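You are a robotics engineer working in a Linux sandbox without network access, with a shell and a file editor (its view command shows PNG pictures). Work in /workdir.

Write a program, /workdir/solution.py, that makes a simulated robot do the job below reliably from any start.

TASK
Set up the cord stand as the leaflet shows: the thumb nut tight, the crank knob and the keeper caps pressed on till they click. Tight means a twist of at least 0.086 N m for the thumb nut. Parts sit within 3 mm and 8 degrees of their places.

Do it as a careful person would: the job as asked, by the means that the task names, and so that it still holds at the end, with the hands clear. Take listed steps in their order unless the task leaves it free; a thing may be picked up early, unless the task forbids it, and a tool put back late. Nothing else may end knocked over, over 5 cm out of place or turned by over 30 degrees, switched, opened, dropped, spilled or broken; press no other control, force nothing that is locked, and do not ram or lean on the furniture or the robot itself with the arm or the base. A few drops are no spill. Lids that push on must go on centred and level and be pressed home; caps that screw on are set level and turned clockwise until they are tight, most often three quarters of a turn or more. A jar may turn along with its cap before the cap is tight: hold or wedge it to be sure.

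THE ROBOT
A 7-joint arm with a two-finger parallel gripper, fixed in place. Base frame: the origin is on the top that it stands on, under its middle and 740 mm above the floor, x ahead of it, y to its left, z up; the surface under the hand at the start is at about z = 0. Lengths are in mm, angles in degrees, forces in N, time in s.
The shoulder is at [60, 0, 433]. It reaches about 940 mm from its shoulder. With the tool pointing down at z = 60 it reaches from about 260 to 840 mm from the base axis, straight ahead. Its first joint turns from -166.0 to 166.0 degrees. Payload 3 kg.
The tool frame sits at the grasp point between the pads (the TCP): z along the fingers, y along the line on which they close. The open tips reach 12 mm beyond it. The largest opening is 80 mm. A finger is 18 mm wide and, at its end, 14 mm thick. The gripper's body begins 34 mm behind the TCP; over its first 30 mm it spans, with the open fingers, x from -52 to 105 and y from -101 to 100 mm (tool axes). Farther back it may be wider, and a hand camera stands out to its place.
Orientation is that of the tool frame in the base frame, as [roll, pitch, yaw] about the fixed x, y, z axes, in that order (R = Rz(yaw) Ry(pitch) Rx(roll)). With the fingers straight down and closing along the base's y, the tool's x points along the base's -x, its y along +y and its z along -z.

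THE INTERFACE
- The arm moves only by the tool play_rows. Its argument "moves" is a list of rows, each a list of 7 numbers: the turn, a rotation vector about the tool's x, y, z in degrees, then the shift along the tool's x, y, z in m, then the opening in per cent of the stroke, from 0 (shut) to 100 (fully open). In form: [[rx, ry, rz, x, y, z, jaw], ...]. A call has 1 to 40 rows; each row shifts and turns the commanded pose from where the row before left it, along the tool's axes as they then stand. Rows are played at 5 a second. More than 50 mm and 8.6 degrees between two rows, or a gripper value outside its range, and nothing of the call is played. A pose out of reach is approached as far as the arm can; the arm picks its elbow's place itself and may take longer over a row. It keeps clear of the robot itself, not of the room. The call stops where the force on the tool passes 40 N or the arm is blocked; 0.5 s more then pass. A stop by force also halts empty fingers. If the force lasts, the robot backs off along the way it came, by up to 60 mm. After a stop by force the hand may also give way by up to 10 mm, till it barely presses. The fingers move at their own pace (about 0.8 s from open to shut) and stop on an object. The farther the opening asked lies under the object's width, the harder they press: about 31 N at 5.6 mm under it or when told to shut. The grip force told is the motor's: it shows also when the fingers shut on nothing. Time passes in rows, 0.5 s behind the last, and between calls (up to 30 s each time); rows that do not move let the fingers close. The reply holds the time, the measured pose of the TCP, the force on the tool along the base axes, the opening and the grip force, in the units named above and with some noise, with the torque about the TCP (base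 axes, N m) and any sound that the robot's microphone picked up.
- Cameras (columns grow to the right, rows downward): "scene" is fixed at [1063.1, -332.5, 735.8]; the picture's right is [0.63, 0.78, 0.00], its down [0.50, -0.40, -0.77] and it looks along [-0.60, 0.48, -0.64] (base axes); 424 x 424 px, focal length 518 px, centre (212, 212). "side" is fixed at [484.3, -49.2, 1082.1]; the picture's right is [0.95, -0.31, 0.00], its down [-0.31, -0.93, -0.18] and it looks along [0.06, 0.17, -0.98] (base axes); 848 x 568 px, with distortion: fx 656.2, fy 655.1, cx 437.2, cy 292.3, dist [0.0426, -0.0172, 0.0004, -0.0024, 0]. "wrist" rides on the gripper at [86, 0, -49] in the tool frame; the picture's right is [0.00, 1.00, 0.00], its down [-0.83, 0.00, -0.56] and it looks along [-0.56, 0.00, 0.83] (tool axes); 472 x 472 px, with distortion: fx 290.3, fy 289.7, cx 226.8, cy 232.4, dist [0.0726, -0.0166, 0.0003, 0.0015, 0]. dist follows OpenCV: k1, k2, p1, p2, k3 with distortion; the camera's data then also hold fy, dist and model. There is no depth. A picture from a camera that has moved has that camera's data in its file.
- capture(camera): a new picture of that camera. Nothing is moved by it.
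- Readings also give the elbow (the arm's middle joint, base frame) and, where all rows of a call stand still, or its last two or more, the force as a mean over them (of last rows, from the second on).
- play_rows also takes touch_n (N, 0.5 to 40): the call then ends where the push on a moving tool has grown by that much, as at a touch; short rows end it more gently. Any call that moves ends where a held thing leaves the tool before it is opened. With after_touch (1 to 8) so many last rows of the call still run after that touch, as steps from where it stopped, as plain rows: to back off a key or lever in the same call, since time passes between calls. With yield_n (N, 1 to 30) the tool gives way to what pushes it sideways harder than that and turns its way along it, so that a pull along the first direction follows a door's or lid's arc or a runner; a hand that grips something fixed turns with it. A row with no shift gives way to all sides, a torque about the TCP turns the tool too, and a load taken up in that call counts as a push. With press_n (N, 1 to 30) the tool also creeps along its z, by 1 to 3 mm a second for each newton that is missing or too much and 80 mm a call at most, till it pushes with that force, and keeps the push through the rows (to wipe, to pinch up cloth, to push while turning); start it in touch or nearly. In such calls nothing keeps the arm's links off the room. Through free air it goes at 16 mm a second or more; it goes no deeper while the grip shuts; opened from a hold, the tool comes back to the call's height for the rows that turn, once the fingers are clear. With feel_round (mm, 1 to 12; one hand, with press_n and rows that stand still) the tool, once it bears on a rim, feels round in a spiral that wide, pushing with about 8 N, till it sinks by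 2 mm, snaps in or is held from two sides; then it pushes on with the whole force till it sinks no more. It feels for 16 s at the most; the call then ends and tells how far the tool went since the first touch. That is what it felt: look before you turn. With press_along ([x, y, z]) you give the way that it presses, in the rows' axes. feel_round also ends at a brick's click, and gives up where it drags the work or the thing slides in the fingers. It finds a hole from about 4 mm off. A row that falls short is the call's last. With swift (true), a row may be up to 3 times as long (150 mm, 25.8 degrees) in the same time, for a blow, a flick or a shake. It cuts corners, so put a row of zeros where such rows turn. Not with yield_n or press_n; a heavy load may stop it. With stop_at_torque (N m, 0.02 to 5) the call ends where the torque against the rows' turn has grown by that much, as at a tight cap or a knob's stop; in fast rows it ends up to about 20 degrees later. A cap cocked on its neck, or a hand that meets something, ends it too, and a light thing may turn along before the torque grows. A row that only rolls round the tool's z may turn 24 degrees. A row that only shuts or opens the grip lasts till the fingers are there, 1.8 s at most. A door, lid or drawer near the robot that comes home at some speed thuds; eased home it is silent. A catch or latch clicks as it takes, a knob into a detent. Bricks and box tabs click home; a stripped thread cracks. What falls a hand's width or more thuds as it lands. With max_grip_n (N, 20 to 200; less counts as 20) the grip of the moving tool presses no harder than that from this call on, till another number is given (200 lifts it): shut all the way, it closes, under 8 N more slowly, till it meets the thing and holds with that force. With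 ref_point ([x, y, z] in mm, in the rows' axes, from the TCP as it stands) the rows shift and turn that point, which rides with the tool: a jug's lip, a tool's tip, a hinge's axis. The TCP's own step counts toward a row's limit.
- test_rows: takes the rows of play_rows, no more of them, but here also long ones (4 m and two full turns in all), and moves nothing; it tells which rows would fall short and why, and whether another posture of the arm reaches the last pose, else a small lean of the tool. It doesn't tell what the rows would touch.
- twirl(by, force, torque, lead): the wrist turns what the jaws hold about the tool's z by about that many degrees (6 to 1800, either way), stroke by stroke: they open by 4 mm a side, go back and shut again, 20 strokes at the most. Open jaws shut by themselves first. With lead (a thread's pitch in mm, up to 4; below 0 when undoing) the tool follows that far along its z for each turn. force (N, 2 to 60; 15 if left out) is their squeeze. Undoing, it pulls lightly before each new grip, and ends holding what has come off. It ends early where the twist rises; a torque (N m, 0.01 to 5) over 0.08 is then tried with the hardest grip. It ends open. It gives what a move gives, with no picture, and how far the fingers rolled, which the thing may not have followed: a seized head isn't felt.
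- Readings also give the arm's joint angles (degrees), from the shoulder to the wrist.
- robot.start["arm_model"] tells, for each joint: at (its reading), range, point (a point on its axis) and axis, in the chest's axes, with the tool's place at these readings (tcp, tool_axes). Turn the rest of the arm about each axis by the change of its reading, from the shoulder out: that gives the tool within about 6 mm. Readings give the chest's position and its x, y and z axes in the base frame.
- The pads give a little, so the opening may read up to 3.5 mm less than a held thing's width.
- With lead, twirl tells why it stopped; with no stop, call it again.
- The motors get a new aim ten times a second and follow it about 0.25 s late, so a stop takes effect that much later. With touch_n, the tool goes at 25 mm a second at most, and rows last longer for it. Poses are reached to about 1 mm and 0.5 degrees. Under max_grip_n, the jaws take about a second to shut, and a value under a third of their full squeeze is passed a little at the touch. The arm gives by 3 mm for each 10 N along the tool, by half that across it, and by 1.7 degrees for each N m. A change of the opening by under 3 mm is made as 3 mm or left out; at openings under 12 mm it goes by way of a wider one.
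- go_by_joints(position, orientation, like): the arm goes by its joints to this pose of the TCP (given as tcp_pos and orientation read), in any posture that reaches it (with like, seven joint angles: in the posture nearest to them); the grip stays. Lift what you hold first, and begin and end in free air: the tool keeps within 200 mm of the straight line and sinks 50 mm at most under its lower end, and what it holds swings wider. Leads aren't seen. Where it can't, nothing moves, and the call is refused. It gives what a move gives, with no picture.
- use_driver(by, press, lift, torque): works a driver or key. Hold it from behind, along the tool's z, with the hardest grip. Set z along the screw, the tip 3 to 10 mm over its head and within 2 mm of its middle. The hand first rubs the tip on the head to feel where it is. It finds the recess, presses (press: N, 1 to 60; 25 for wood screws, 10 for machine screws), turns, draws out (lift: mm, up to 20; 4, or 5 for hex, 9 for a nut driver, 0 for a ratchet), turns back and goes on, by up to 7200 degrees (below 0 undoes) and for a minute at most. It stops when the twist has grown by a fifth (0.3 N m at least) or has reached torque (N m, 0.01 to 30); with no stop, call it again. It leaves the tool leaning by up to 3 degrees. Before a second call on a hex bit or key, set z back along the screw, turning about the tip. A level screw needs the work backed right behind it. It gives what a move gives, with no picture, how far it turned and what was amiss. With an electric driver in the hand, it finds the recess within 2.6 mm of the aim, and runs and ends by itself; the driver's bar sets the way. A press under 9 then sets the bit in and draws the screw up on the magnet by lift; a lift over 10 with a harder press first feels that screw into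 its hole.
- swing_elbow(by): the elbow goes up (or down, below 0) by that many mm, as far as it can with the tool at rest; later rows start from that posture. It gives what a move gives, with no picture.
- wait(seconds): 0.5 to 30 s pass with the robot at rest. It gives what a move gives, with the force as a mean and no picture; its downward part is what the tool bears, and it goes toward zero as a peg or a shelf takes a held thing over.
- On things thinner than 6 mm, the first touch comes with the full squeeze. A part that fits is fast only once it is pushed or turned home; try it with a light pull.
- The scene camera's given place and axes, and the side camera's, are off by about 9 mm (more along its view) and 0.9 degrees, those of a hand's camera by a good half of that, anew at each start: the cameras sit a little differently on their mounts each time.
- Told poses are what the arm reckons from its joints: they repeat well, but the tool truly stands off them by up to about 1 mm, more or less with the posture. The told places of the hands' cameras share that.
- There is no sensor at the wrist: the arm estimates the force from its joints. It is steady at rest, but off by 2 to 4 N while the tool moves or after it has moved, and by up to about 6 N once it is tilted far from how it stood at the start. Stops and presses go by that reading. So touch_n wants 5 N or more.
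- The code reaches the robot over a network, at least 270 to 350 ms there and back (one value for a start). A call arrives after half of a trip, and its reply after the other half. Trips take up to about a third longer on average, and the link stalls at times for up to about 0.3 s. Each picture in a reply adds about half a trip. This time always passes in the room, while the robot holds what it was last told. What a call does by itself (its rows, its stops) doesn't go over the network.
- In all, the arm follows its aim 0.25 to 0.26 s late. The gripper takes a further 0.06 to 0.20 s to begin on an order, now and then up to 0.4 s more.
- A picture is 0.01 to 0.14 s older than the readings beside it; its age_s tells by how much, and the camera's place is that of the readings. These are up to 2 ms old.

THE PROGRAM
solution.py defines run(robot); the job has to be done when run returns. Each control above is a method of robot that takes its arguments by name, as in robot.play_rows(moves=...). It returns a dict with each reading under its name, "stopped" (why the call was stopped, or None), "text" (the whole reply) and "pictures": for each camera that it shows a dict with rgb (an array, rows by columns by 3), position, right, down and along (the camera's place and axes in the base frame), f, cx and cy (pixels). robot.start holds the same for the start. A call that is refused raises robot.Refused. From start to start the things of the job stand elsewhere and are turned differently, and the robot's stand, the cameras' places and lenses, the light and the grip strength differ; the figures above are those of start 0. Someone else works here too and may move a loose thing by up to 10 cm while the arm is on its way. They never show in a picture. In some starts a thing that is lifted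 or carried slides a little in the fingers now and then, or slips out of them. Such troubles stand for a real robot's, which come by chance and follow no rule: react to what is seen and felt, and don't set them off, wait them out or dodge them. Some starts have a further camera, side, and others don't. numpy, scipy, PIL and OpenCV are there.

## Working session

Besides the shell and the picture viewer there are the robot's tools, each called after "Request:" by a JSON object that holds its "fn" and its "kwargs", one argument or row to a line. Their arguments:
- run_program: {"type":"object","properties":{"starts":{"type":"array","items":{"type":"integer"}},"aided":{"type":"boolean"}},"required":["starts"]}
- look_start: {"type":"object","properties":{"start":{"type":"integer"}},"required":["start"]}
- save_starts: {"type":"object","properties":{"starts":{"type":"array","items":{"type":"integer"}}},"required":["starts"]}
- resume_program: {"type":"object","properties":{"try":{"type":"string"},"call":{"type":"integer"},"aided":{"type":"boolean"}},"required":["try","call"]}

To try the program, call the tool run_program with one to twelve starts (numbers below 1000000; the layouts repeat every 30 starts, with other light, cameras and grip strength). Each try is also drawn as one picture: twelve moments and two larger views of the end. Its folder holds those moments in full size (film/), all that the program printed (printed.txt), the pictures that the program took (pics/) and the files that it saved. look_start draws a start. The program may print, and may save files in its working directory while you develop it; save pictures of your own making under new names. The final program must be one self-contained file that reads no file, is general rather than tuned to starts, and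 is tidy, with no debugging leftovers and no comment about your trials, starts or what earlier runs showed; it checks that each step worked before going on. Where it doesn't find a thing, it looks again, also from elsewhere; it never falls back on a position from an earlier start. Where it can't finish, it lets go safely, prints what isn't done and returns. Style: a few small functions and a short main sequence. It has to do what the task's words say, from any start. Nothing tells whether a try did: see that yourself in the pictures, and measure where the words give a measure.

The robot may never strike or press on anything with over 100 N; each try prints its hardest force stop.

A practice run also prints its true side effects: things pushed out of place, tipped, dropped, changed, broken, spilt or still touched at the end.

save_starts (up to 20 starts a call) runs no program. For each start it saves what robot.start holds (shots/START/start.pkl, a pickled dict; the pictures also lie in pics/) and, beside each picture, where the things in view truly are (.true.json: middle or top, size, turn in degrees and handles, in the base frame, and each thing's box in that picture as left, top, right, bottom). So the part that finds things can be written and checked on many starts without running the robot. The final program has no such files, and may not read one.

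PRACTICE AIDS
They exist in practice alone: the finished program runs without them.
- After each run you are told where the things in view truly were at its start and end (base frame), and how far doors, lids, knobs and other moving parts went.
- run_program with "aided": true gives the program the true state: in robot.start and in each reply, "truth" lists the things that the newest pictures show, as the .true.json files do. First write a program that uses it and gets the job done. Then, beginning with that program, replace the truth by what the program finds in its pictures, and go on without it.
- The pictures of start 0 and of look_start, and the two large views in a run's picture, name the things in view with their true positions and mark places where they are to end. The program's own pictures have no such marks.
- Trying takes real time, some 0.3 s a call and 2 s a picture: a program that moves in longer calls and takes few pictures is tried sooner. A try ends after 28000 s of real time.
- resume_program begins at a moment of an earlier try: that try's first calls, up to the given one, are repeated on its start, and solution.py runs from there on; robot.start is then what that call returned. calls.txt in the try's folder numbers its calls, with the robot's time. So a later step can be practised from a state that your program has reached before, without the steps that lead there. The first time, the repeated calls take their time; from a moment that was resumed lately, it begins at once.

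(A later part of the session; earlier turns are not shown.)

```bash
cd /workdir/dev; cat base.py arm.py
```

```text
"""Sets up the cord stand in the order of its leaflet.

Lengths are in mm and angles in degrees. Once the stand is found, all places are in its frame:
the origin is on the table under its middle, x runs along the board, y toward the leaflet.
"""
import heapq
from collections import namedtuple
from contextlib import suppress
from functools import cache
from itertools import product

import cv2
import numpy as np
from scipy.optimize import least_squares
from scipy.spatial.transform import Rotation

UP = np.array([0.0, 0.0, 1.0])
BOARD = (305, 120, 9)   # half length, half width, top
PLATE = (132, 75, 23)

# What stands on the plate and the board, as upright cylinders.
Post = namedtuple('Post', 'x y radius top')
STUD, AXLE, ROLLER_PIN = Post(2, 0, 3, 93), Post(80, 20, 4, 84), Post(80, -34, 3, 67)
SPINDLES = [Post(-98, 38, 4, 91), Post(-98, -38, 4, 91)]
SOCKETS = [Post(-40, 30, 14, 37), Post(-40, -30, 14, 37)]
PEDESTALS = [post._replace(radius=11, top=49) for post in (STUD, AXLE, ROLLER_PIN)]
EYE_HOLDERS = [Post(-190, -15, 14, 21), Post(-260, -15, 14, 21)]
DISC_RAILS = [Post(178, -20, 17, 16), Post(233, -20, 17, 16)]


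class Trouble(Exception):
    """A step did not go as planned."""


# ---------------------------------------------------------------- geometry

def unit(v):
    return np.asarray(v, float) / (np.linalg.norm(v) + 1e-12)


def heading(yaw):
    return np.array([np.cos(np.radians(yaw)), np.sin(np.radians(yaw)), 0.0])


def azimuth(v):
    return np.degrees(np.arctan2(v[1], v[0]))


def wrap(angle, low=-180):
    return (angle - low) % 360 + low


def spin(yaw):
    return np.array([heading(yaw), heading(yaw + 90), UP]).T


def rotation(vector):
    return cv2.Rodrigues(np.asarray(vector, float))[0]


def tilted(yaw, tilt):
    """The upright direction, tipped toward the heading yaw."""
    return heading(yaw) * np.sin(np.radians(tilt)) + UP * np.cos(np.radians(tilt))


class Pose(namedtuple('Pose', 'p yaw lean', defaults=[0])):
    """The fingers close across the heading yaw; the hand tips toward it by lean, camera behind."""

    @property
    def R(self):
        y, z = heading(self.yaw + 90), -tilted(self.yaw, self.lean)
        return np.array([np.cross(y, z), y, z]).T

    def raised(self, distance):
        return self._replace(p=self.p + distance * UP)

    def backed(self, distance):
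        return self._replace(p=self.p + distance * tilted(self.yaw, self.lean))

    def resembles(self, other):
        turn = max(abs(wrap(self.yaw - other.yaw)), abs(self.lean - other.lean))
        return turn < 20 and np.linalg.norm(self.p - other.p) < 20


# ---------------------------------------------------------------- pictures

class View:
    """A picture with its camera. calib: the stand's x, y, z, yaw and six errors of the camera mount."""

    def __init__(self, picture, calib):
        self.picture = picture
        self.log = np.log(cv2.GaussianBlur(picture['rgb'].astype(np.float32), (0, 0), 0.7) + 4)
        self.focal = np.array([picture['f'], picture.get('fy', picture['f'])])
        self.middle = np.array([picture['cx'], picture['cy']])
        self.dist = np.array(picture.get('dist', np.zeros(5)), float)
        self.place(calib)

    def place(self, calib):
        told = np.array([self.picture[k] for k in ('right', 'down', 'along')], float).T
        turn = spin(-calib[3])
        self.R = turn @ told @ rotation(np.radians(calib[7:]))
        self.p = turn @ (self.picture['position'] + told @ calib[4:7] - calib[:3])
        return self

    def project(self, points):
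        d = (points - self.p) @ self.R
        depth = np.maximum(d[..., 2], 1)
        x, y = d[..., 0] / depth, d[..., 1] / depth
        k1, k2, p1, p2, _ = self.dist
        r2 = np.minimum(x * x + y * y, 2.5)
        gain = 1 + k1 * r2 + k2 * r2 * r2
        bent = [x * gain + 2 * p1 * x * y + p2 * (r2 + 2 * x * x), y * gain + p1 * (r2 + 2 * y * y) + 2 * p2 * x * y]
        return np.stack(bent, -1) * self.focal + self.middle

    def hit(self, pixels, z):
        """Where the rays through the pixels meet the height z."""
        flat = (np.asarray(pixels, float) - self.middle) / self.focal
        xy = cv2.undistortPoints(flat.reshape(-1, 1, 2), np.eye(3), self.dist).reshape(-1, 2)
        rays = np.c_[xy, np.ones(len(xy))] @ self.R.T
        return (self.p + rays * (z - self.p[2]) / np.minimum(rays[:, 2:], -0.01)).reshape(*flat.shape[:-1], 3)

    def shows(self, pixels, margin=4):
        """Whether the pixels lie in the picture and clear of the open fingers."""
        u, v = pixels[..., 0], pixels[..., 1]
        rows, cols = self.log.shape[:2]
        inside = (u > margin) & (u < cols - margin) & (v > margin) & (v < rows - margin)
        fingers = (v > 300 - margin) & (abs(u - 229) > 108 - margin) & ('dist' in self.picture)
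        return inside & ~fingers

    def at(self, points, image=None):
        return sample(self.log if image is None else image, self.project(points))


def sample(image, pixels):
    q = np.atleast_2d(pixels[..., 0]).astype(np.float32), np.atleast_2d(pixels[..., 1]).astype(np.float32)
    values = cv2.remap(image, *q, cv2.INTER_LINEAR, borderMode=cv2.BORDER_REPLICATE)
    return values.reshape(pixels.shape[:-1] + image.shape[2:])


def grid(xs, ys, z):
    x, y = np.meshgrid(xs, ys)
    return np.dstack([x, y, np.full(x.shape, float(z))])


def line(a, b, n):
    """Edge samples, each a point and the edge's direction."""
    a, b = np.array(a, float), np.array(b, float)
    return np.c_[a + (b - a) * (np.arange(n)[:, None] + 0.5) / n, np.tile(unit(b - a), (n, 1))]


def rectangle(x, y, hx, hy, z, n):
    corners = [(x - hx, y - hy, z), (x + hx, y - hy, z), (x + hx, y + hy, z), (x - hx, y + hy, z)]
    return [line(corners[i - 1], corners[i], n) for i in range(4)]


def circle(centre, axis, radius, n):
    a = unit(np.cross(axis, [0.31, 0.83, 0.46]))
    b, angles = np.cross(axis, a), np.arange(n)[:, None] * 2 * np.pi / n
    return np.hstack([centre + radius * (a * np.cos(angles) + b * np.sin(angles)), b * np.cos(angles) - a * np.sin(angles)])


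def flanks(foot, top, radius, eye, n):
    """The two straight outlines of a cylinder, seen from eye."""
    axis = unit(np.subtract(top, foot))
    toward = eye - foot - axis * np.dot(eye - foot, axis)
    c = min(radius / np.linalg.norm(toward), 1)
    offsets = [radius * (unit(toward) * c + side * np.cross(axis, unit(toward)) * np.sqrt(1 - c * c)) for side in (1, -1)]
    return [line(foot + o, top + o, n) for o in offsets]


def snap(view, edges, reach, strength):
    """The strongest edge in the picture near each sample: its pixel, its normal, whether there is one."""
    at = view.project(edges[:, :3])
    along = view.project(edges[:, :3] + 0.1 * edges[:, 3:]) - at
    along /= np.linalg.norm(along, axis=1)[:, None] + 1e-9
    normal = np.c_[-along[:, 1], along[:, 0]]
    steps = np.arange(-reach - 1, reach + 1.01, 0.5)
    across = at[:, None] + normal[:, None] * steps[:, None]
    profile = sum(sample(view.log, across + k * along[:, None]) for k in (-1.5, 0, 1.5)) / 3
    slope = strength(profile)
    best = np.argmax(slope[:, 1:-1], 1) + 1
    a, b, c = (slope[np.arange(len(best)), best + k] for k in (-1, 0, 1))
    shift = steps[best + 1] + 0.25 * (a - c) / np.minimum(a - 2 * b + c, -1e-6)
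    return at + normal * shift[:, None], normal, (b >= a) & (b >= c) & (b > 0.05) & view.shows(at)


def any_edge(profile):
    """The strength of an edge, with changes of hue counting more than those of light."""
    colour = np.exp(profile)
    change = (colour[:, 2:] - colour[:, :-2]) / colour.mean(1, keepdims=True)
    grey = change.mean(2, keepdims=True)
    return np.linalg.norm(np.concatenate([grey, 2.5 * (change - grey)], 2), axis=2)


def wood_edge(profile):
    return abs((profile[:, 2:] - profile[:, :-2]) @ [1, -1, 0])


# ---------------------------------------------------------------- the stand

def find_board(view):
    """The board's rough place in the base frame, as (match, x, y, yaw); the yaw may be half a turn off."""
    xs, ys = np.arange(-600, 1000, 6), np.arange(-1000, 1000, 6)
    pixels = view.project(grid(xs, ys, BOARD[2]))
    colour, seen = sample(view.log, pixels), view.shows(pixels)
    warmth = colour[..., 0] - colour[..., 1]
    warmth = np.clip(warmth - np.percentile(warmth[seen], 15) - 0.3, -0.3, 0.3) * seen   # the green table is the coldest
    best = (0, 0, 0, 0)
    for yaw in range(0, 180, 3):
        x, y, _ = np.moveaxis(abs(grid(*[np.arange(-390, 391, 6)] * 2, 0) @ spin(yaw)), -1, 0)
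        wood = (x < BOARD[0]) & (y < BOARD[1]) & ~((x < PLATE[0]) & (y < PLATE[1]))
        green = (x < BOARD[0] + 35) & (y < BOARD[1] + 35) & ~wood
        match = cv2.filter2D(warmth, -1, np.float32(wood / wood.sum() - green / green.sum()), borderType=0)
        row, col = np.unravel_index(np.argmax(match), match.shape)
        best = max(best, (match[row, col], xs[col], ys[row], yaw))
    return best


def stand_edges(eye, fine):
    """The edges of the bare stand that show as outlines from eye."""
    edges = rectangle(0, 0, PLATE[0] - 0.2, PLATE[1] - 0.2, PLATE[2] - 2, 30) + rectangle(0, 0, *BOARD[:2], BOARD[2] - 1, 30)
    edges = [e for e in edges if np.cross(e[0, 3:], eye - e[0, :3])[2] > 10]
    if fine:
        for x, y, radius, top in [STUD, AXLE, ROLLER_PIN] + SPINDLES:
            tip = np.array([x, y, top], float)
            edges += flanks(tip - 14 * UP, tip - 2 * UP, radius, eye, 8) + [circle(tip, UP, radius - 1, 10)]
        for x, y, _, _ in SOCKETS:
            edges += rectangle(x, y, 9.85, 9.85, 37, 5) + rectangle(x, y, 4.35, 4.35, 37, 3)
    return np.vstack(edges)


def fit_stand(views, calib, reaches):
    """Refines the calibration on the stand's edges; also gives the share of them that were found."""
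    spread = np.array([50, 50, 5, 6, 6, 6, 0.6, 0.6, 0.6])   # of all but z, which stays 0
    for reach in reaches:
        edges = [stand_edges(v.place(calib).p, reach < 6) for v in views]
        found = [snap(v, e, reach, any_edge if reach < 6 else wood_edge) for v, e in zip(views, edges)]

        def misses(x):
            return np.concatenate([((v.place(np.insert(x, 2, 0)).project(e[:, :3]) - at) * normal).sum(1)[ok]
                                   for v, e, (at, normal, ok) in zip(views, edges, found)]
                                  + [(x - np.r_[calib[[0, 1, 3]], np.zeros(6)]) / spread])
        fit = least_squares(misses, np.delete(calib, 2), loss='cauchy', f_scale=reach / 4, max_nfev=8)
        calib = np.insert(fit.x, 2, 0)
    shown = sum(v.shows(v.place(calib).project(e[:, :3])).sum() for v, e in zip(views, edges))
    return calib, (abs(fit.fun) < 1).sum() / max(shown, 100)


def lettering(views):
    """How much more white lettering lies on the plate's front strip than on its back strip."""
    strip = grid(np.arange(-30, 50), np.arange(-66, -53), PLATE[2])
    return sum(np.sign(side[0]) * v.at(strip * side)[..., 0].std()
               for v in views for side in ([1, 1, 1], [-1, -1, 1]))
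from base import *

# ---------------------------------------------------------------- the arm

CAMERA, SIGHT = np.array([86, 0, -49]), np.array([-0.56, 0, 0.83])   # in the tool frame
TRAVEL_HEIGHT = 170
LEANS = range(-35, 51, 5)   # the hand's body stays off the table at these
UNDER_WRIST = np.array([[x, y, -65] for x in range(-75, 76, 25) for y in range(-75, 76, 25)])
JOINT_RESERVE = np.array([[4, 4, 4, 39, 55, 4, 6], [-4, -4, -4, -2, -55, -4, -6]])


def block(*spans, step=6.5):
    """Points on a box, given by its spans along x, y and z, without those of its inside and its back."""
    points = np.stack(np.meshgrid(*[np.linspace(a, b, int(abs(b - a) / step) + 2) for a, b in spans]), -1)
    shell = np.ones(points.shape[:3], bool)
    shell[1:-1, 1:-1, 1:] = False
    return points[shell]


@cache
def hand_points(opening):
    """Points on the outside of the fingers, the gripper's body, the camera with its mount, and the wrist."""
    pad = opening / 2
    finger = np.vstack([block((-9, 9), (pad, pad + 14), (12, -6)), block((-11, 11), (pad, pad + 24), (-14, -26))])
    return np.vstack([finger, finger * [1, -1, 1],
                      block((-15, 15), (-97, 97), (-34, -35)), block((-20, 20), (-101, 101), (-38, -54)),
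                      block((-26, 26), (-102, 102), (-62, -68)), block((-32, 32), (-102, 102), (-75, -95), step=20),
                      block((-52, -20), (-28, 28), (-45, -70)), block((74, 106), (-20, 20), (-53, -70)),
                      block((-53, 106), (-45, 45), (-72, -95), step=12), block((-60, 60), (-60, 60), (-130, -250), step=45)])


def viewpoint(target, yaw, lean, height):
    """The pose with the fingers at this height from which the wrist camera looks straight at the target."""
    R = Pose(target, yaw, lean).R
    eye, sight = R @ CAMERA, R @ SIGHT
    return Pose(target - eye + sight * (height + eye[2] - target[2]) / sight[2], yaw, lean)


class Arm:
    """Moves the hand in the stand's frame and keeps track of the commanded pose."""

    def __init__(self, robot):
        self.robot, self.reply = robot, robot.start
        self.opening, self.load = 80, 0   # load: how far a held part reaches from the grasp point
        self.sounds, self.shut_at = '', None
        self.set_calib(np.zeros(10))

    def set_calib(self, calib):
        self.calib, self.turn = np.array(calib, float), spin(calib[3])
        self.pivot = ([60, 0, 0] - self.calib[:3]) @ self.turn
        self.pose = self.measured()

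    def measured(self):
        R = self.turn.T @ Rotation.from_euler('xyz', self.reply['orientation'], degrees=True).as_matrix()
        yaw = azimuth(R[:, 1]) - 90
        lean = np.degrees(np.arctan2(-R[:, 2] @ heading(yaw), -R[2, 2]))
        return Pose((self.reply['tcp_pos'] - self.calib[:3]) @ self.turn, yaw, lean)

    def tool_at(self, angles):
        """The tool's place and its axes (as rows) in the base frame at these joint angles."""
        model = self.robot.start['arm_model']
        p, axes = np.array(model['tcp']), np.array(model['tool_axes'])
        for point, axis, change in list(zip(model['point'], model['axis'], np.radians(angles - model['at'])))[::-1]:
            turn = rotation(change * np.array(axis)).T
            p, axes = (p - point) @ turn + point, axes @ turn
        return p + self.reply['chest position'], axes

    def in_base(self, pose):
        return self.turn @ pose.p + self.calib[:3], (self.turn @ pose.R).T

    def joints(self, pose):
        """Joint angles for the pose, with the elbow high and a reserve at each end, and by how far they miss it."""
        goal, goal_axes = self.in_base(pose)

        def misses(angles):
            p, axes = self.tool_at(angles)
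            return np.r_[p - goal, (p - goal + 200 * (axes - goal_axes)).ravel(), angles[2] / 100]
        bearing = self.bearing(pose.p)
        low, high = np.array(self.robot.start['arm_model']['range']).T + JOINT_RESERVE
        guess = [wrap(bearing + self.calib[3]), 20, 5, 130, 0, 40, wrap(bearing - pose.yaw, -225)]
        fit = least_squares(misses, np.clip(guess, low + 1, high - 1), bounds=(low, high), max_nfev=30, ftol=1e-3)
        return fit.x, np.linalg.norm(fit.fun[:-1]) / 2

    def bearing(self, point):
        return azimuth(point - self.pivot)

    def distance(self, points):
        return np.linalg.norm((points - self.pivot)[..., :2], axis=-1)

    def outline(self, pose, opening):
        """Points on the hand and under the wrist's joint, which stands out toward the arm's base."""
        R, inward = pose.R, -heading(self.bearing(pose.p))
        joint = 88 * unit(inward - (inward @ R[:, 2]) * R[:, 2]) - 207 * R[:, 2]
        return pose.p + np.vstack([hand_points(opening) @ R.T, joint + UNDER_WRIST])

    def in_reach(self, point):
        """The nearest point over which the upright hand moves with ease."""
        return self.pivot + np.clip(self.distance(point), 340, 720) * heading(self.bearing(point)) + point[2] * UP

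    def way_up(self, pose):
        """The poses from this one to an upright one at the travel height, in easy reach and off the leaflet."""
        x, y, z = pose.p
        top = self.in_reach(np.array([x, y if z > 280 else min(y, 110), max(z, TRAVEL_HEIGHT + self.load)]))
        return [pose.raised(min(top[2] - z, max(0.6 * self.distance(pose.p) - 90, 10), 90)), Pose(top, pose.yaw)]

    def arc(self, goal):
        """Closely spaced poses from here to the goal, at height 0, that go round the arm's base and spare its wrist."""
        def polar(pose):
            bearing = wrap(self.bearing(pose.p), -180 - self.calib[3])
            return np.array([self.distance(pose.p), bearing, wrap(pose.yaw - bearing, -135), pose.lean])
        first, last = polar(self.pose), polar(goal)
        n = int(max(np.linalg.norm(goal.p - self.pose.p) / 20, abs(last - first)[2:].max() / 7)) + 2
        return [Pose(self.pivot * [1, 1, 0] + distance * heading(bearing), bearing + turn, lean)
                for distance, bearing, turn, lean in np.linspace(first, last, n)]

    def strain(self, pose):
        """What it costs the arm to get to the pose: a hand near its own base, a swung elbow, a wound or bent wrist."""
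        near = self.distance(pose.p + hand_points(40) @ pose.R.T).min()
        if near < 85 or abs(wrap(self.bearing(pose.p) - pose.yaw + 45)) > 155:
            return np.inf
        q, miss = self.joints(pose)
        excess = np.maximum([150 - near, abs(q[2]) - 15, abs(q[6] + 45) - 110, -q[5]], 0)
        return 4 * miss + excess @ [0.5, 0.5, 0.125, 0.5] if miss < 25 else np.inf

    def rows(self, poses, step):
        rows, last = [], self.pose
        for pose in poses:
            turn = Rotation.from_matrix(last.R.T @ pose.R).as_rotvec()
            n = int(np.ceil(max(np.linalg.norm(pose.p - last.p) / step, np.degrees(np.linalg.norm(turn)) / 8)))
            for i in range(n):
                shift = (pose.p - last.p) @ last.R @ rotation(turn * i / n) / n
                rows.append([*np.degrees(turn / n).tolist(), *(shift / 1000).tolist(), self.opening / 0.8])
            last = pose
        return rows

    def row(self, *turn):
        return [*turn, 0, 0, 0, 0, 0, 0][:6] + [self.opening / 0.8]

    def call(self, control, **arguments):
        """Runs a control, notes what was heard and where the fingers last closed in; tells whether it ran through."""
        gap, self.reply = self.gap, control(**arguments)
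        self.sounds += str(self.reply.get('heard', ''))
        if self.opening == 0 and self.gap < gap - 3:
            self.shut_at = self.measured().p
        return not self.reply['stopped'] and 'out of reach' not in self.reply['text']

    def play(self, rows, **options):
        return self.call(self.robot.play_rows, moves=rows, **options)

    def move(self, *poses, step=30, **options):
        """Moves straight through the poses; tells whether it got to the last one."""
        rows = self.rows(poses, step)
        played = all(self.play(rows[first:first + 40], **options) for first in range(0, len(rows), 40))
        arrived = np.linalg.norm(self.measured().p - poses[-1].p) < 2.5
        self.pose = poses[-1] if played and arrived else self.measured()
        return arrived

    def reaches(self, *poses):
        """Whether the arm would get through the poses and up again."""
        rows = [self.row(), *self.rows([*poses, *self.way_up(poses[-1])], 50)]
        return 'would fall short' not in self.robot.test_rows(moves=rows[:40])

    def rise(self):
        """Goes up to the travel height. Where the arm's own body is in the way, it goes outward first;
        with the wrist at its end, it does the last piece by the joints."""
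        via, top = self.way_up(self.pose)
        for outward in 0, 10, 20, 30, 30:
            if self.move(via, top) or self.pose.p[2] > TRAVEL_HEIGHT + self.load - 15:
                return
            via = self.pose._replace(p=self.pose.p + outward * heading(self.bearing(self.pose.p)))
        if self.pose.p[2] < 100 + self.load or not self.swing(top.raised(40)):
            raise Trouble('the arm does not get up')

    def by_joints(self, place, like):
        """Tells whether the arm took the order to go to the place in that posture."""
        turns = Rotation.from_matrix(place[1].T).as_euler('xyz', degrees=True)
        try:
            self.call(self.robot.go_by_joints, position=place[0].tolist(), orientation=turns.tolist(), like=like.tolist())
        except self.robot.Refused:
            return False
        return True

    def swing(self, pose):
        """Goes to the pose by the joints. A flipped wrist is unwound in steps; one at its end is freed by tipping."""
        like = self.joints(pose)[0]
        for tip in (6, 0), (-6, 6), (-6, -6), (6, -6), (0, 6):
            steps = np.linspace(self.reply['joint angles'], like, 6)[1:-1]
            if self.by_joints(self.in_base(pose), like):
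                if 'left the tool' not in self.reply['text']:
                    self.pose = self.measured() if self.reply['stopped'] else pose
                    return not self.reply['stopped']
            elif not all(self.by_joints(self.tool_at(angles), angles) for angles in steps):
                self.play([self.row(*tip)] * 2)
        self.pose = self.measured()
        return False

    def cross(self, top):
        """Goes to an upright pose at the travel height, in legs that are too short to swing wide."""
        for point in np.linspace(self.pose.p, top.p, int(np.linalg.norm(top.p - self.pose.p) / 260) + 2)[1:]:
            pose = Pose(self.in_reach(point), top.yaw + self.bearing(point) - self.bearing(top.p))
            if not self.swing(pose):
                raise Trouble('the arm found no way')

    def travel(self, goal, last, opening):
        """Goes up, across and down to the goal, unless the way there, on to the last pose or back would fall short."""
        self.rise()
        hover, top = self.way_up(goal)
        self.cross(top)
        if self.opening > 0:
            self.grip(opening)
        return self.reaches(hover, goal, last) and self.move(hover, goal)

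    def grip(self, opening):
        if opening != self.opening:
            self.opening = min(opening, 80)
            self.play([self.row()])

    @property
    def gap(self):
        return self.reply['finger_gap']

    def holds(self, width):
        return self.opening == 0 and abs(self.gap + 1 - width) < 2.5

    def press(self, force, **options):
        self.play([self.row()] * 10, press_n=force, press_along=(-UP @ self.pose.R).tolist(), **options)
        self.pose = self.measured()

    def look(self):
        return View(self.robot.capture(camera='wrist')['pictures']['wrist'], self.calib)
```

```bash
cd /workdir/dev; cat vis.py
```

```text
from arm import *

# ---------------------------------------------------------------- the parts

# A round part. bevel: at its closed end, 0 if it has none; slab: how much of it, from the top, has its
# colour; looks: its usual width in a picture; gap: its width between the fingers; grip: the grasp point,
# above its middle; hub: the radius of a narrower foot. The guide eye is described by its ring, the wheel by its disc.
Kind = namedtuple('Kind', 'name colour radius height bore bevel slab looks gap grip hub', defaults=[0])
EYE = Kind('guide eye', 'pink', 9, 8, 4.5, 0, 8, 16, 8, 6)
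DISC = Kind('tension disc', 'steel', 15, 6, 3.5, 0, 1, 30, 30, 11)
SPRING = Kind('spring', 'steel', 6, 16, 0, 0, 16, 14.5, 12, 5.5)
NUT = Kind('thumb nut', 'yellow', 12.5, 13, 3, 0, 9, 25, 25, 7, hub=6)
ROLLER = Kind('pinch roller', 'grey', 12, 14, 3.5, 0, 14, 26.5, 24, 6.5)
WHEEL = Kind('measuring wheel', 'yellow', 40, 12, 0, 0, 12, 80, 24, 19.5)
KNOB = Kind('crank knob', 'red', 8, 26, 3.5, 2, 26, 22, 16, 7)
SPOOL = Kind('cord spool', 'blue', 25.5, 55, 4.5, 0, 3, 48, 51, 24)
CAP = Kind('keeper cap', 'black', 10, 16, 4.5, 2, 16, 21.5, 20, 5.5)
SHADES = {CAP: -0.9, ROLLER: -0.15, SPRING: -0.1, DISC: 0.2}   # tell the colourless parts apart
CRANK_RADIUS, CRANK_HEIGHT = 28, 12
CRANK_PIN = Post(AXLE.x + CRANK_RADIUS, AXLE.y, 2.5, 73)   # where the leaflet shows it
STEM = 38   # from the middle of a guide eye's ring to its foot
FAN = np.array([heading(a)[:2] for a in range(0, 360, 12)])


def floor_at(p, margin=0):
    x, y = abs(p[..., 0]) - margin, abs(p[..., 1]) - margin
    return np.maximum(*[top * ((x < hx) & (y < hy)) for hx, hy, top in (BOARD, PLATE)])


def support(kind, p):
    """The height at which such a part usually rests there: a disc on its rails, an eye's ring on its stem."""
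    if kind is DISC and any(np.hypot(p[0] - rails.x, p[1] - rails.y) < 15 for rails in DISC_RAILS):
        return 16
    return floor_at(p) + (STEM - EYE.radius) * (kind is EYE)


def sided(kind):
    """Whether it matters which end is up."""
    return bool(kind.bevel or kind.hub)


def half_height(kind, tilt):
    return kind.radius * abs(np.sin(np.radians(tilt))) + kind.height / 2 * abs(np.cos(np.radians(tilt)))


class Part(namedtuple('Part', 'kind centre axis')):
    """A round part; its axis points from its foot to its top."""

    def rims(self, view):
        """Points round what has the part's colour; of a spool, that is the flange toward the view."""
        k = self.kind
        side = -1 if k is SPOOL and (view.p - self.centre) @ self.axis < 0 else 1
        profile = [(k.radius, k.slab), (k.radius, k.bevel), (k.radius - k.bevel, 0)] + [(k.hub, k.height)] * (k.hub > 0)
        ring = circle(0, self.axis, 1, 32)[:, :3]
        return np.vstack([self.end(side) - side * depth * self.axis + radius * ring for radius, depth in profile])

    def end(self, side):
        return self.centre + side * self.axis * self.kind.height / 2

    def edges(self, view):
        """Edge samples on the part's outline, and on the rim and bore of the end that faces the view."""
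        points = self.rims(view)
        pixels = view.project(points)
        ring = cv2.convexHull(pixels.astype(np.float32), returnPoints=False)[:, 0]
        ring = np.r_[ring, ring[0]]
        length = np.r_[0, np.cumsum(np.linalg.norm(np.diff(pixels[ring], axis=0), axis=1))]
        spots = np.linspace(0, length[-1], 48, endpoint=False)
        a, b = (np.array([np.interp(spots + d, length, c, period=length[-1]) for c in points[ring].T]).T for d in (-0.3, 0.3))
        edges = [np.c_[(a + b) / 2, (b - a) / np.linalg.norm(b - a, axis=1)[:, None]]]
        facing = unit(view.p - self.centre) @ self.axis
        if abs(facing) > 0.45 and self.kind.bore and not (self.kind.bevel and facing > 0):
            end, radius = self.end(np.sign(facing)), facing < 0 and self.kind.hub or self.kind.radius
            edges += [circle(end, self.axis, self.kind.bore, 16), circle(end, self.axis, radius, 24)]
        return np.vstack(edges)

    def motions(self, n):
        """The first n ways to move: three shifts, a swing about the upright, a tip."""
        tip = unit(np.cross(self.axis, UP + [1e-3, 0, 0]))
        return np.r_[np.eye(6)[:3], np.c_[np.zeros((2, 3)), [np.cross(self.axis, tip), tip]]][:n]

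    def moved(self, change):
        return self._replace(centre=self.centre + change[:3], axis=rotation(change[3:] / 10) @ self.axis)

    def silhouette(self, view):
        outline = cv2.convexHull(np.int32(view.project(self.rims(view)).round()))
        return cv2.fillConvexPoly(np.zeros(view.log.shape[:2], np.uint8), outline, 1) > 0

    def mean(self, view, mask):
        """The mean of one of the view's masks within the part's outline."""
        inside = self.silhouette(view)
        return view.masks[mask][inside].sum() / max(inside.sum(), 1)

    def cover(self, view):
        return self.mean(view, self.kind.colour)

    def explains(self, other):
        """Whether the other sighting is of this part's colour and too near to be a part of its own.
        A fallen guide eye is sighted well off its place, as it is taken to stand on its stem."""
        along = (other.centre - self.centre) @ self.axis
        across = np.linalg.norm(other.centre - self.centre - along * self.axis)
        distance = np.hypot(max(abs(along) - self.kind.height / 2, 0), max(across - self.kind.radius, 0))
        alike = other.kind is self.kind or {self.kind, other.kind} < set(SHADES)
        return alike and distance < (1.2 * STEM if self.kind is EYE else 0.9 * other.kind.radius)

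    def posts(self):
        """The room that the part takes up, however it is turned."""
        (x, y, z), k = self.centre, self.kind
        if k is WHEEL:
            return [Post(x, y, k.radius, z + 3), Post(x, y, k.gap / 2, z + 18)]
        return [Post(x, y, max(k.radius, k.height / 2) + 2, z + max(k.height / 2, 10))]

    @property
    def tilt(self):
        return np.degrees(np.arccos(np.clip(self.axis[2], -1, 1)))


def settled(part):
    """The part moved onto what it rests on, if that is near."""
    around = circle(part.centre, UP, part.kind.radius / 2, 8)[:, :3]
    levels = np.r_[floor_at(around), [support(part.kind, p) for p in around]]
    sunk = min(levels + half_height(part.kind, part.tilt) - part.centre[2], key=abs)
    return part._replace(centre=part.centre + UP * sunk * (abs(sunk) < 5))


def resting(kind, point):
    """A part as it would usually rest at that point or below it."""
    return Part(kind, np.r_[point[:2], support(kind, point) + half_height(kind, 90 * (kind is EYE))], UP)


def reference_colour(views):
    """The colour half way between the board's and the table's: the pictures' white balance."""
    patches = grid(range(-280, 280, 4), range(-112, -84, 4), BOARD[2]), grid(range(-280, 280, 6), range(-300, -140, 6), 0)
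    return np.mean([np.median(np.vstack([v.at(patch)[v.shows(v.project(patch))] for v in views]), 0) for patch in patches], 0)


def morph(mask, how, size):
    return cv2.morphologyEx(np.uint8(mask), how, cv2.getStructuringElement(cv2.MORPH_ELLIPSE, (size, size))) > 0


def colour_masks(view, balance):
    """The pixels of each colour. 'bare' are table, board and plate; 'shade' is the brightness against those."""
    r, light, b = np.moveaxis(np.float32(view.log - balance), -1, 0)
    red, blue = r - light, b - light
    pale = blue + 0.36 * red
    bare = (abs(pale) < 0.11) & (abs(red) < 0.33)
    shade = light - cv2.blur(light * bare, (61, 61)) / (cv2.blur(np.float32(bare), (61, 61)) + 1e-3)
    grey, dull = (pale > 0.125) & (red < 0.19) & (blue < 0.45), (red < 0.4) & (blue < 0.45)
    masks = {'grey': morph(grey | dull & (shade < -0.8), cv2.MORPH_OPEN, 5),
             'black': morph(grey & (shade < 0.15) | dull & (shade < -0.62), cv2.MORPH_OPEN, 7),
             'steel': morph(grey, cv2.MORPH_CLOSE, 5),
             'yellow': (pale < -0.17) & (shade > -1) | (pale < -0.4),
             'red': (red > 0.55) & (pale > 0.1),
             'blue': morph(blue > 0.33, cv2.MORPH_OPEN, 9),
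             'pink': (pale > 0.16) & (red > 0.12) & (red < 0.5)}
    masks = {name: morph(mask, cv2.MORPH_CLOSE, 3) for name, mask in masks.items()}
    return masks | {'bare': bare, 'green': bare & (red < -0.08), 'shade': shade}


def halves(blob):
    """The two ends of a blob that has a waist, as it has where two parts touch."""
    hull = cv2.convexHull(blob, returnPoints=False)[:, 0]
    bays = []
    for first, last in zip(np.sort(hull), np.r_[np.sort(hull)[1:], hull.min() + len(blob)]):
        shore = blob[np.arange(first, last + 1) % len(blob)] - blob[first]
        depths = abs(shore @ unit([shore[-1, 1], -shore[-1, 0]]))
        bays.append((depths.max(), (first + depths.argmax()) % len(blob)))
    (depth, a), (_, b) = sorted(bays)[-2:]
    a, b = sorted((a, b))
    return [blob[a:b + 1], np.r_[blob[b:], blob[:a + 1]]] if depth > 1.5 + len(blob) / 200 else []


def blobs(view, mask):
    outlines = cv2.findContours(np.uint8(mask), cv2.RETR_EXTERNAL, cv2.CHAIN_APPROX_NONE)[0]
    whole = [c[:, 0] for c in outlines if len(c) > 11 and view.shows(c, 1).all()]
    return whole + [half for blob in whole for half in halves(blob) if len(half) > 11]


def oddness(view, blob, kind, point):
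    """How much the blob's size differs from what a part of this kind shows at that point."""
    depth = max((point - view.p) @ view.R[:, 2], 1)
    area = (cv2.contourArea(cv2.convexHull(blob)) + len(blob) / 2) * depth / np.linalg.norm(point - view.p)
    return abs(np.log(2 * np.sqrt(area / np.pi) * depth / view.focal[0] / kind.looks))


def sightings(view):
    """Blobs that may be loose parts, as (doubt, part); the parts are taken to be upright."""
    masks = view.masks
    families = [(masks['grey'] | masks['steel'], SHADES), (masks['yellow'], [NUT, WHEEL])]
    for mask, kinds in families + [(masks[kind.colour], [kind]) for kind in (EYE, KNOB, SPOOL)]:
        for blob in blobs(view, mask):
            middle, guesses = (blob.min(0) + blob.max(0)) / 2, []
            shade = np.median(sample(masks['shade'], middle + 0.6 * (blob - middle)))
            for kind in kinds:
                rise = kind.height - kind.slab / 2
                point = view.hit(middle, rise + support(kind, view.hit(middle, rise + 9)))
                doubt = 10 * oddness(view, blob, kind, point) + 3 * abs(shade - SHADES.get(kind, shade))
                guesses.append((doubt, Part(kind, point - (rise - kind.height / 2) * UP, UP)))
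            doubt, part = min(guesses, key=lambda g: g[0])
            around = sample(np.float32(masks['bare']), middle + 1.7 * (blob - middle)).mean()
            distance = np.linalg.norm(part.centre - view.p)
            on_lettering = (abs(part.centre[:2] - [10, -62]) < [50, 12]).all()
            if distance < 450 and (doubt < 9 if part.kind is SPOOL else doubt < 4.5 and around > 0.4):
                yield doubt + distance / 100 - 2 * around + 10 * on_lettering, part


def blob_extents(view, kind, near):
    """How far the blob that is most like the part reaches in each direction of the picture, or None."""
    leeway = max(25, kind.height) * view.focal[0] / np.linalg.norm(near - view.p)
    found = [(np.linalg.norm(b.mean(0) - view.project(near)) / leeway + 2 * oddness(view, b, kind, near), b)
             for b in blobs(view, view.masks[kind.colour])]
    cost, blob = min(found, key=lambda f: f[0], default=(9, None))
    return (blob @ FAN.T).max(0) + 0.4 if cost < 2.5 else None


def sighted(seen, part, rest):
    """The part moved to where the blobs' middles point, with its lowest point at the height rest."""
    rise = (part.kind.height - part.kind.slab) / 2 * abs(part.axis[2])
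    height = rest + half_height(part.kind, part.tilt) + rise
    points = [v.hit(2 * e @ FAN / len(FAN), height) for v, e in seen]
    return part._replace(centre=np.median(points, 0) - rise * UP)


def fit_blobs(seen, start, freedom, rest):
    """Fits the part's outline to the blobs (view, extents), with its lowest point near the height rest."""
    def misses(x):
        part = start.moved(x[1:] @ freedom)
        lowest = part.centre[2] - half_height(part.kind, part.tilt)
        return np.concatenate([(v.project(part.rims(v)) @ FAN.T).max(0) + x[0] - e for v, e in seen]
                              + [[x[0], (lowest - rest) / 1.5], x[4:] / 100])
    fit = least_squares(misses, np.zeros(1 + len(freedom)), loss='soft_l1', f_scale=0.7, max_nfev=10)
    fit = least_squares(misses, fit.x, loss='arctan', f_scale=1.2, max_nfev=8)
    return fit.cost / len(seen), start.moved(fit.x[1:] @ freedom)


def fit_edges(views, part, freedom):
    """Refines a part's pose on its edges; also gives the share of them that were found."""
    for reach in 3, 2, 1.5:
        edges = [part.edges(v) for v in views]
        found = [snap(v, e, reach, any_edge) for v, e in zip(views, edges)]

        def misses(x):
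            change = x @ freedom
            points = [(e[:, :3] - part.centre) @ rotation(change[3:] / 10).T + part.centre + change[:3] for e in edges]
            return np.concatenate([((v.project(p) - at) * normal).sum(1)[ok]
                                   for v, p, (at, normal, ok) in zip(views, points, found)] + [change / 4])
        fit = least_squares(misses, np.zeros(len(freedom)), loss='cauchy', f_scale=reach / 3, max_nfev=8)
        part = part.moved(fit.x @ freedom)
    return part, (abs(fit.fun[:-6]) < 0.8).sum() / sum(map(len, edges))


def like_a_foot(views, part, side):
    """Above 0 if that end looks like the part's foot, which has a dark bore or a hub; below 0 if it is plain."""
    kind, end, evidence = part.kind, part.end(side), 0
    for view in views:
        def ring(radius):
            return view.at(circle(end, part.axis, radius, 16)[:, :3]).mean(1)
        if kind.hub:
            contrast = 2 * np.std([ring(kind.hub + d) for d in (0, 1.5, 3)])
        else:
            contrast = np.median(ring(kind.radius - 2.5)) - np.median(ring(kind.bore / 2))
        evidence += max(unit(view.p - end) @ part.axis * side - 0.15, 0) * (np.clip(contrast, 0, 0.6) - 0.22)
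    return evidence


def objections(views, part):
    """What speaks against a pose: a top that looks like a foot, too dark a shade, a rim sunk into the floor."""
    kind, rims = part.kind, part.rims(views[0])
    wrong_end = like_a_foot(views, part, 1) - like_a_foot(views, part, -1) if sided(kind) else 0
    darkness = SHADES.get(kind, -9) - np.mean([part.mean(view, 'shade') for view in views])
    sunk = (floor_at(rims, -3) - rims[:, 2]).max()
    return 12 * wrong_end + 60 * max(darkness - 0.35, 0) + 2 * max(sunk - 4, 0)


def ways_to_rest(kind, near):
    """Starting axes, each with the number of ways it may move and a cost for being unusual."""
    at_edge = np.ptp(floor_at(circle(near, UP, kind.radius + 9, 16))) > 0
    ways = [(UP, 3, 0)] + [(heading(a), 4, 1) for a in range(0, 180, 45)]
    ways += [(tilted(a, 30), 5, 2 if at_edge else 8) for a in range(0, 360, 90)]
    return ways + [(-axis, n, cost + 0.3) for axis, n, cost in ways if sided(kind)]


def hypotheses(views, kind, near):
    """The poses in which the views may show the part, as (cost, misfit of its outline, part), best first.
    A lying spool may turn a flange to one view only; the others still show its edges."""
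    top = near + (kind.height - kind.slab) / 2 * UP
    seen = [(v, e) for v in views for e in [blob_extents(v, kind, top)] if e is not None]
    if len(seen) < (1 if kind is SPOOL else 2):
        return []
    views, fits, found = views if kind is SPOOL else [v for v, _ in seen], [], []
    for axis, n, cost in ways_to_rest(kind, near):
        rest = support(kind, near) if n < 5 else floor_at(near, -kind.radius)
        start = sighted(seen, Part(kind, near, axis), rest)
        misfit, part = fit_blobs(seen, start, start.motions(n), rest)
        fits.append((cost + misfit, misfit, n, part))
    for cost, misfit, n, part in sorted(fits, key=lambda f: f[0]):
        alike = [part.axis @ other.axis for _, _, other in found]
        if len(found) < 5 and all((a if sided(kind) else abs(a)) < 0.98 for a in alike):
            part, share = fit_edges(views, part, part.motions(n)) if kind is not SPRING else (part, 0.7)
            found.append((cost - 0.5 * misfit - 20 * share + objections(views, part), misfit, part))
    return sorted(found, key=lambda f: f[0])


def crank_angle(views, wheel):
    """The heading from the wheel's middle to its crank pin, which is grey where the wheel is yellow."""
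    angles = np.arange(0, 360, 0.5)
    tips = wheel.end(1) + CRANK_HEIGHT * wheel.axis + CRANK_RADIUS * np.array([heading(a) for a in angles])
    greyness = [v.at(tips, cv2.GaussianBlur(v.log[..., 2] - v.log[..., 0], (0, 0), 2)) for v in views]
    greyness = np.array([g - np.percentile(g, 30) for g in greyness])
    return angles[np.argmax(greyness.min(0) + 0.2 * greyness.sum(0))]


def stem_direction(views, eye):
    """The way from a guide eye's ring along its stem, which shows as steel and most often ends on the floor."""
    if eye.centre[2] > floor_at(eye.centre) + STEM - 3 and abs(eye.axis[2]) < 0.15:
        return -UP
    ways = np.array([tilted(yaw, tilt) for yaw in range(0, 360, 2) for tilt in range(30, 180, 2)])
    ways = ways[abs(ways @ eye.axis) < 0.3]
    points = eye.centre + EYE.height / 2 * UP + np.arange(14, STEM, 4)[:, None, None] * ways
    steel = [v.at(points, cv2.GaussianBlur(np.float32(v.masks['steel']), (0, 0), 4)).sum(0) for v in views]
    feet = eye.centre + STEM * ways
    aloft = np.minimum(abs(feet[:, 2] - floor_at(feet) - EYE.height / 2), 6)
    return ways[np.argmax(sum(steel) + np.min(steel, 0) - 0.3 * aloft)]
```

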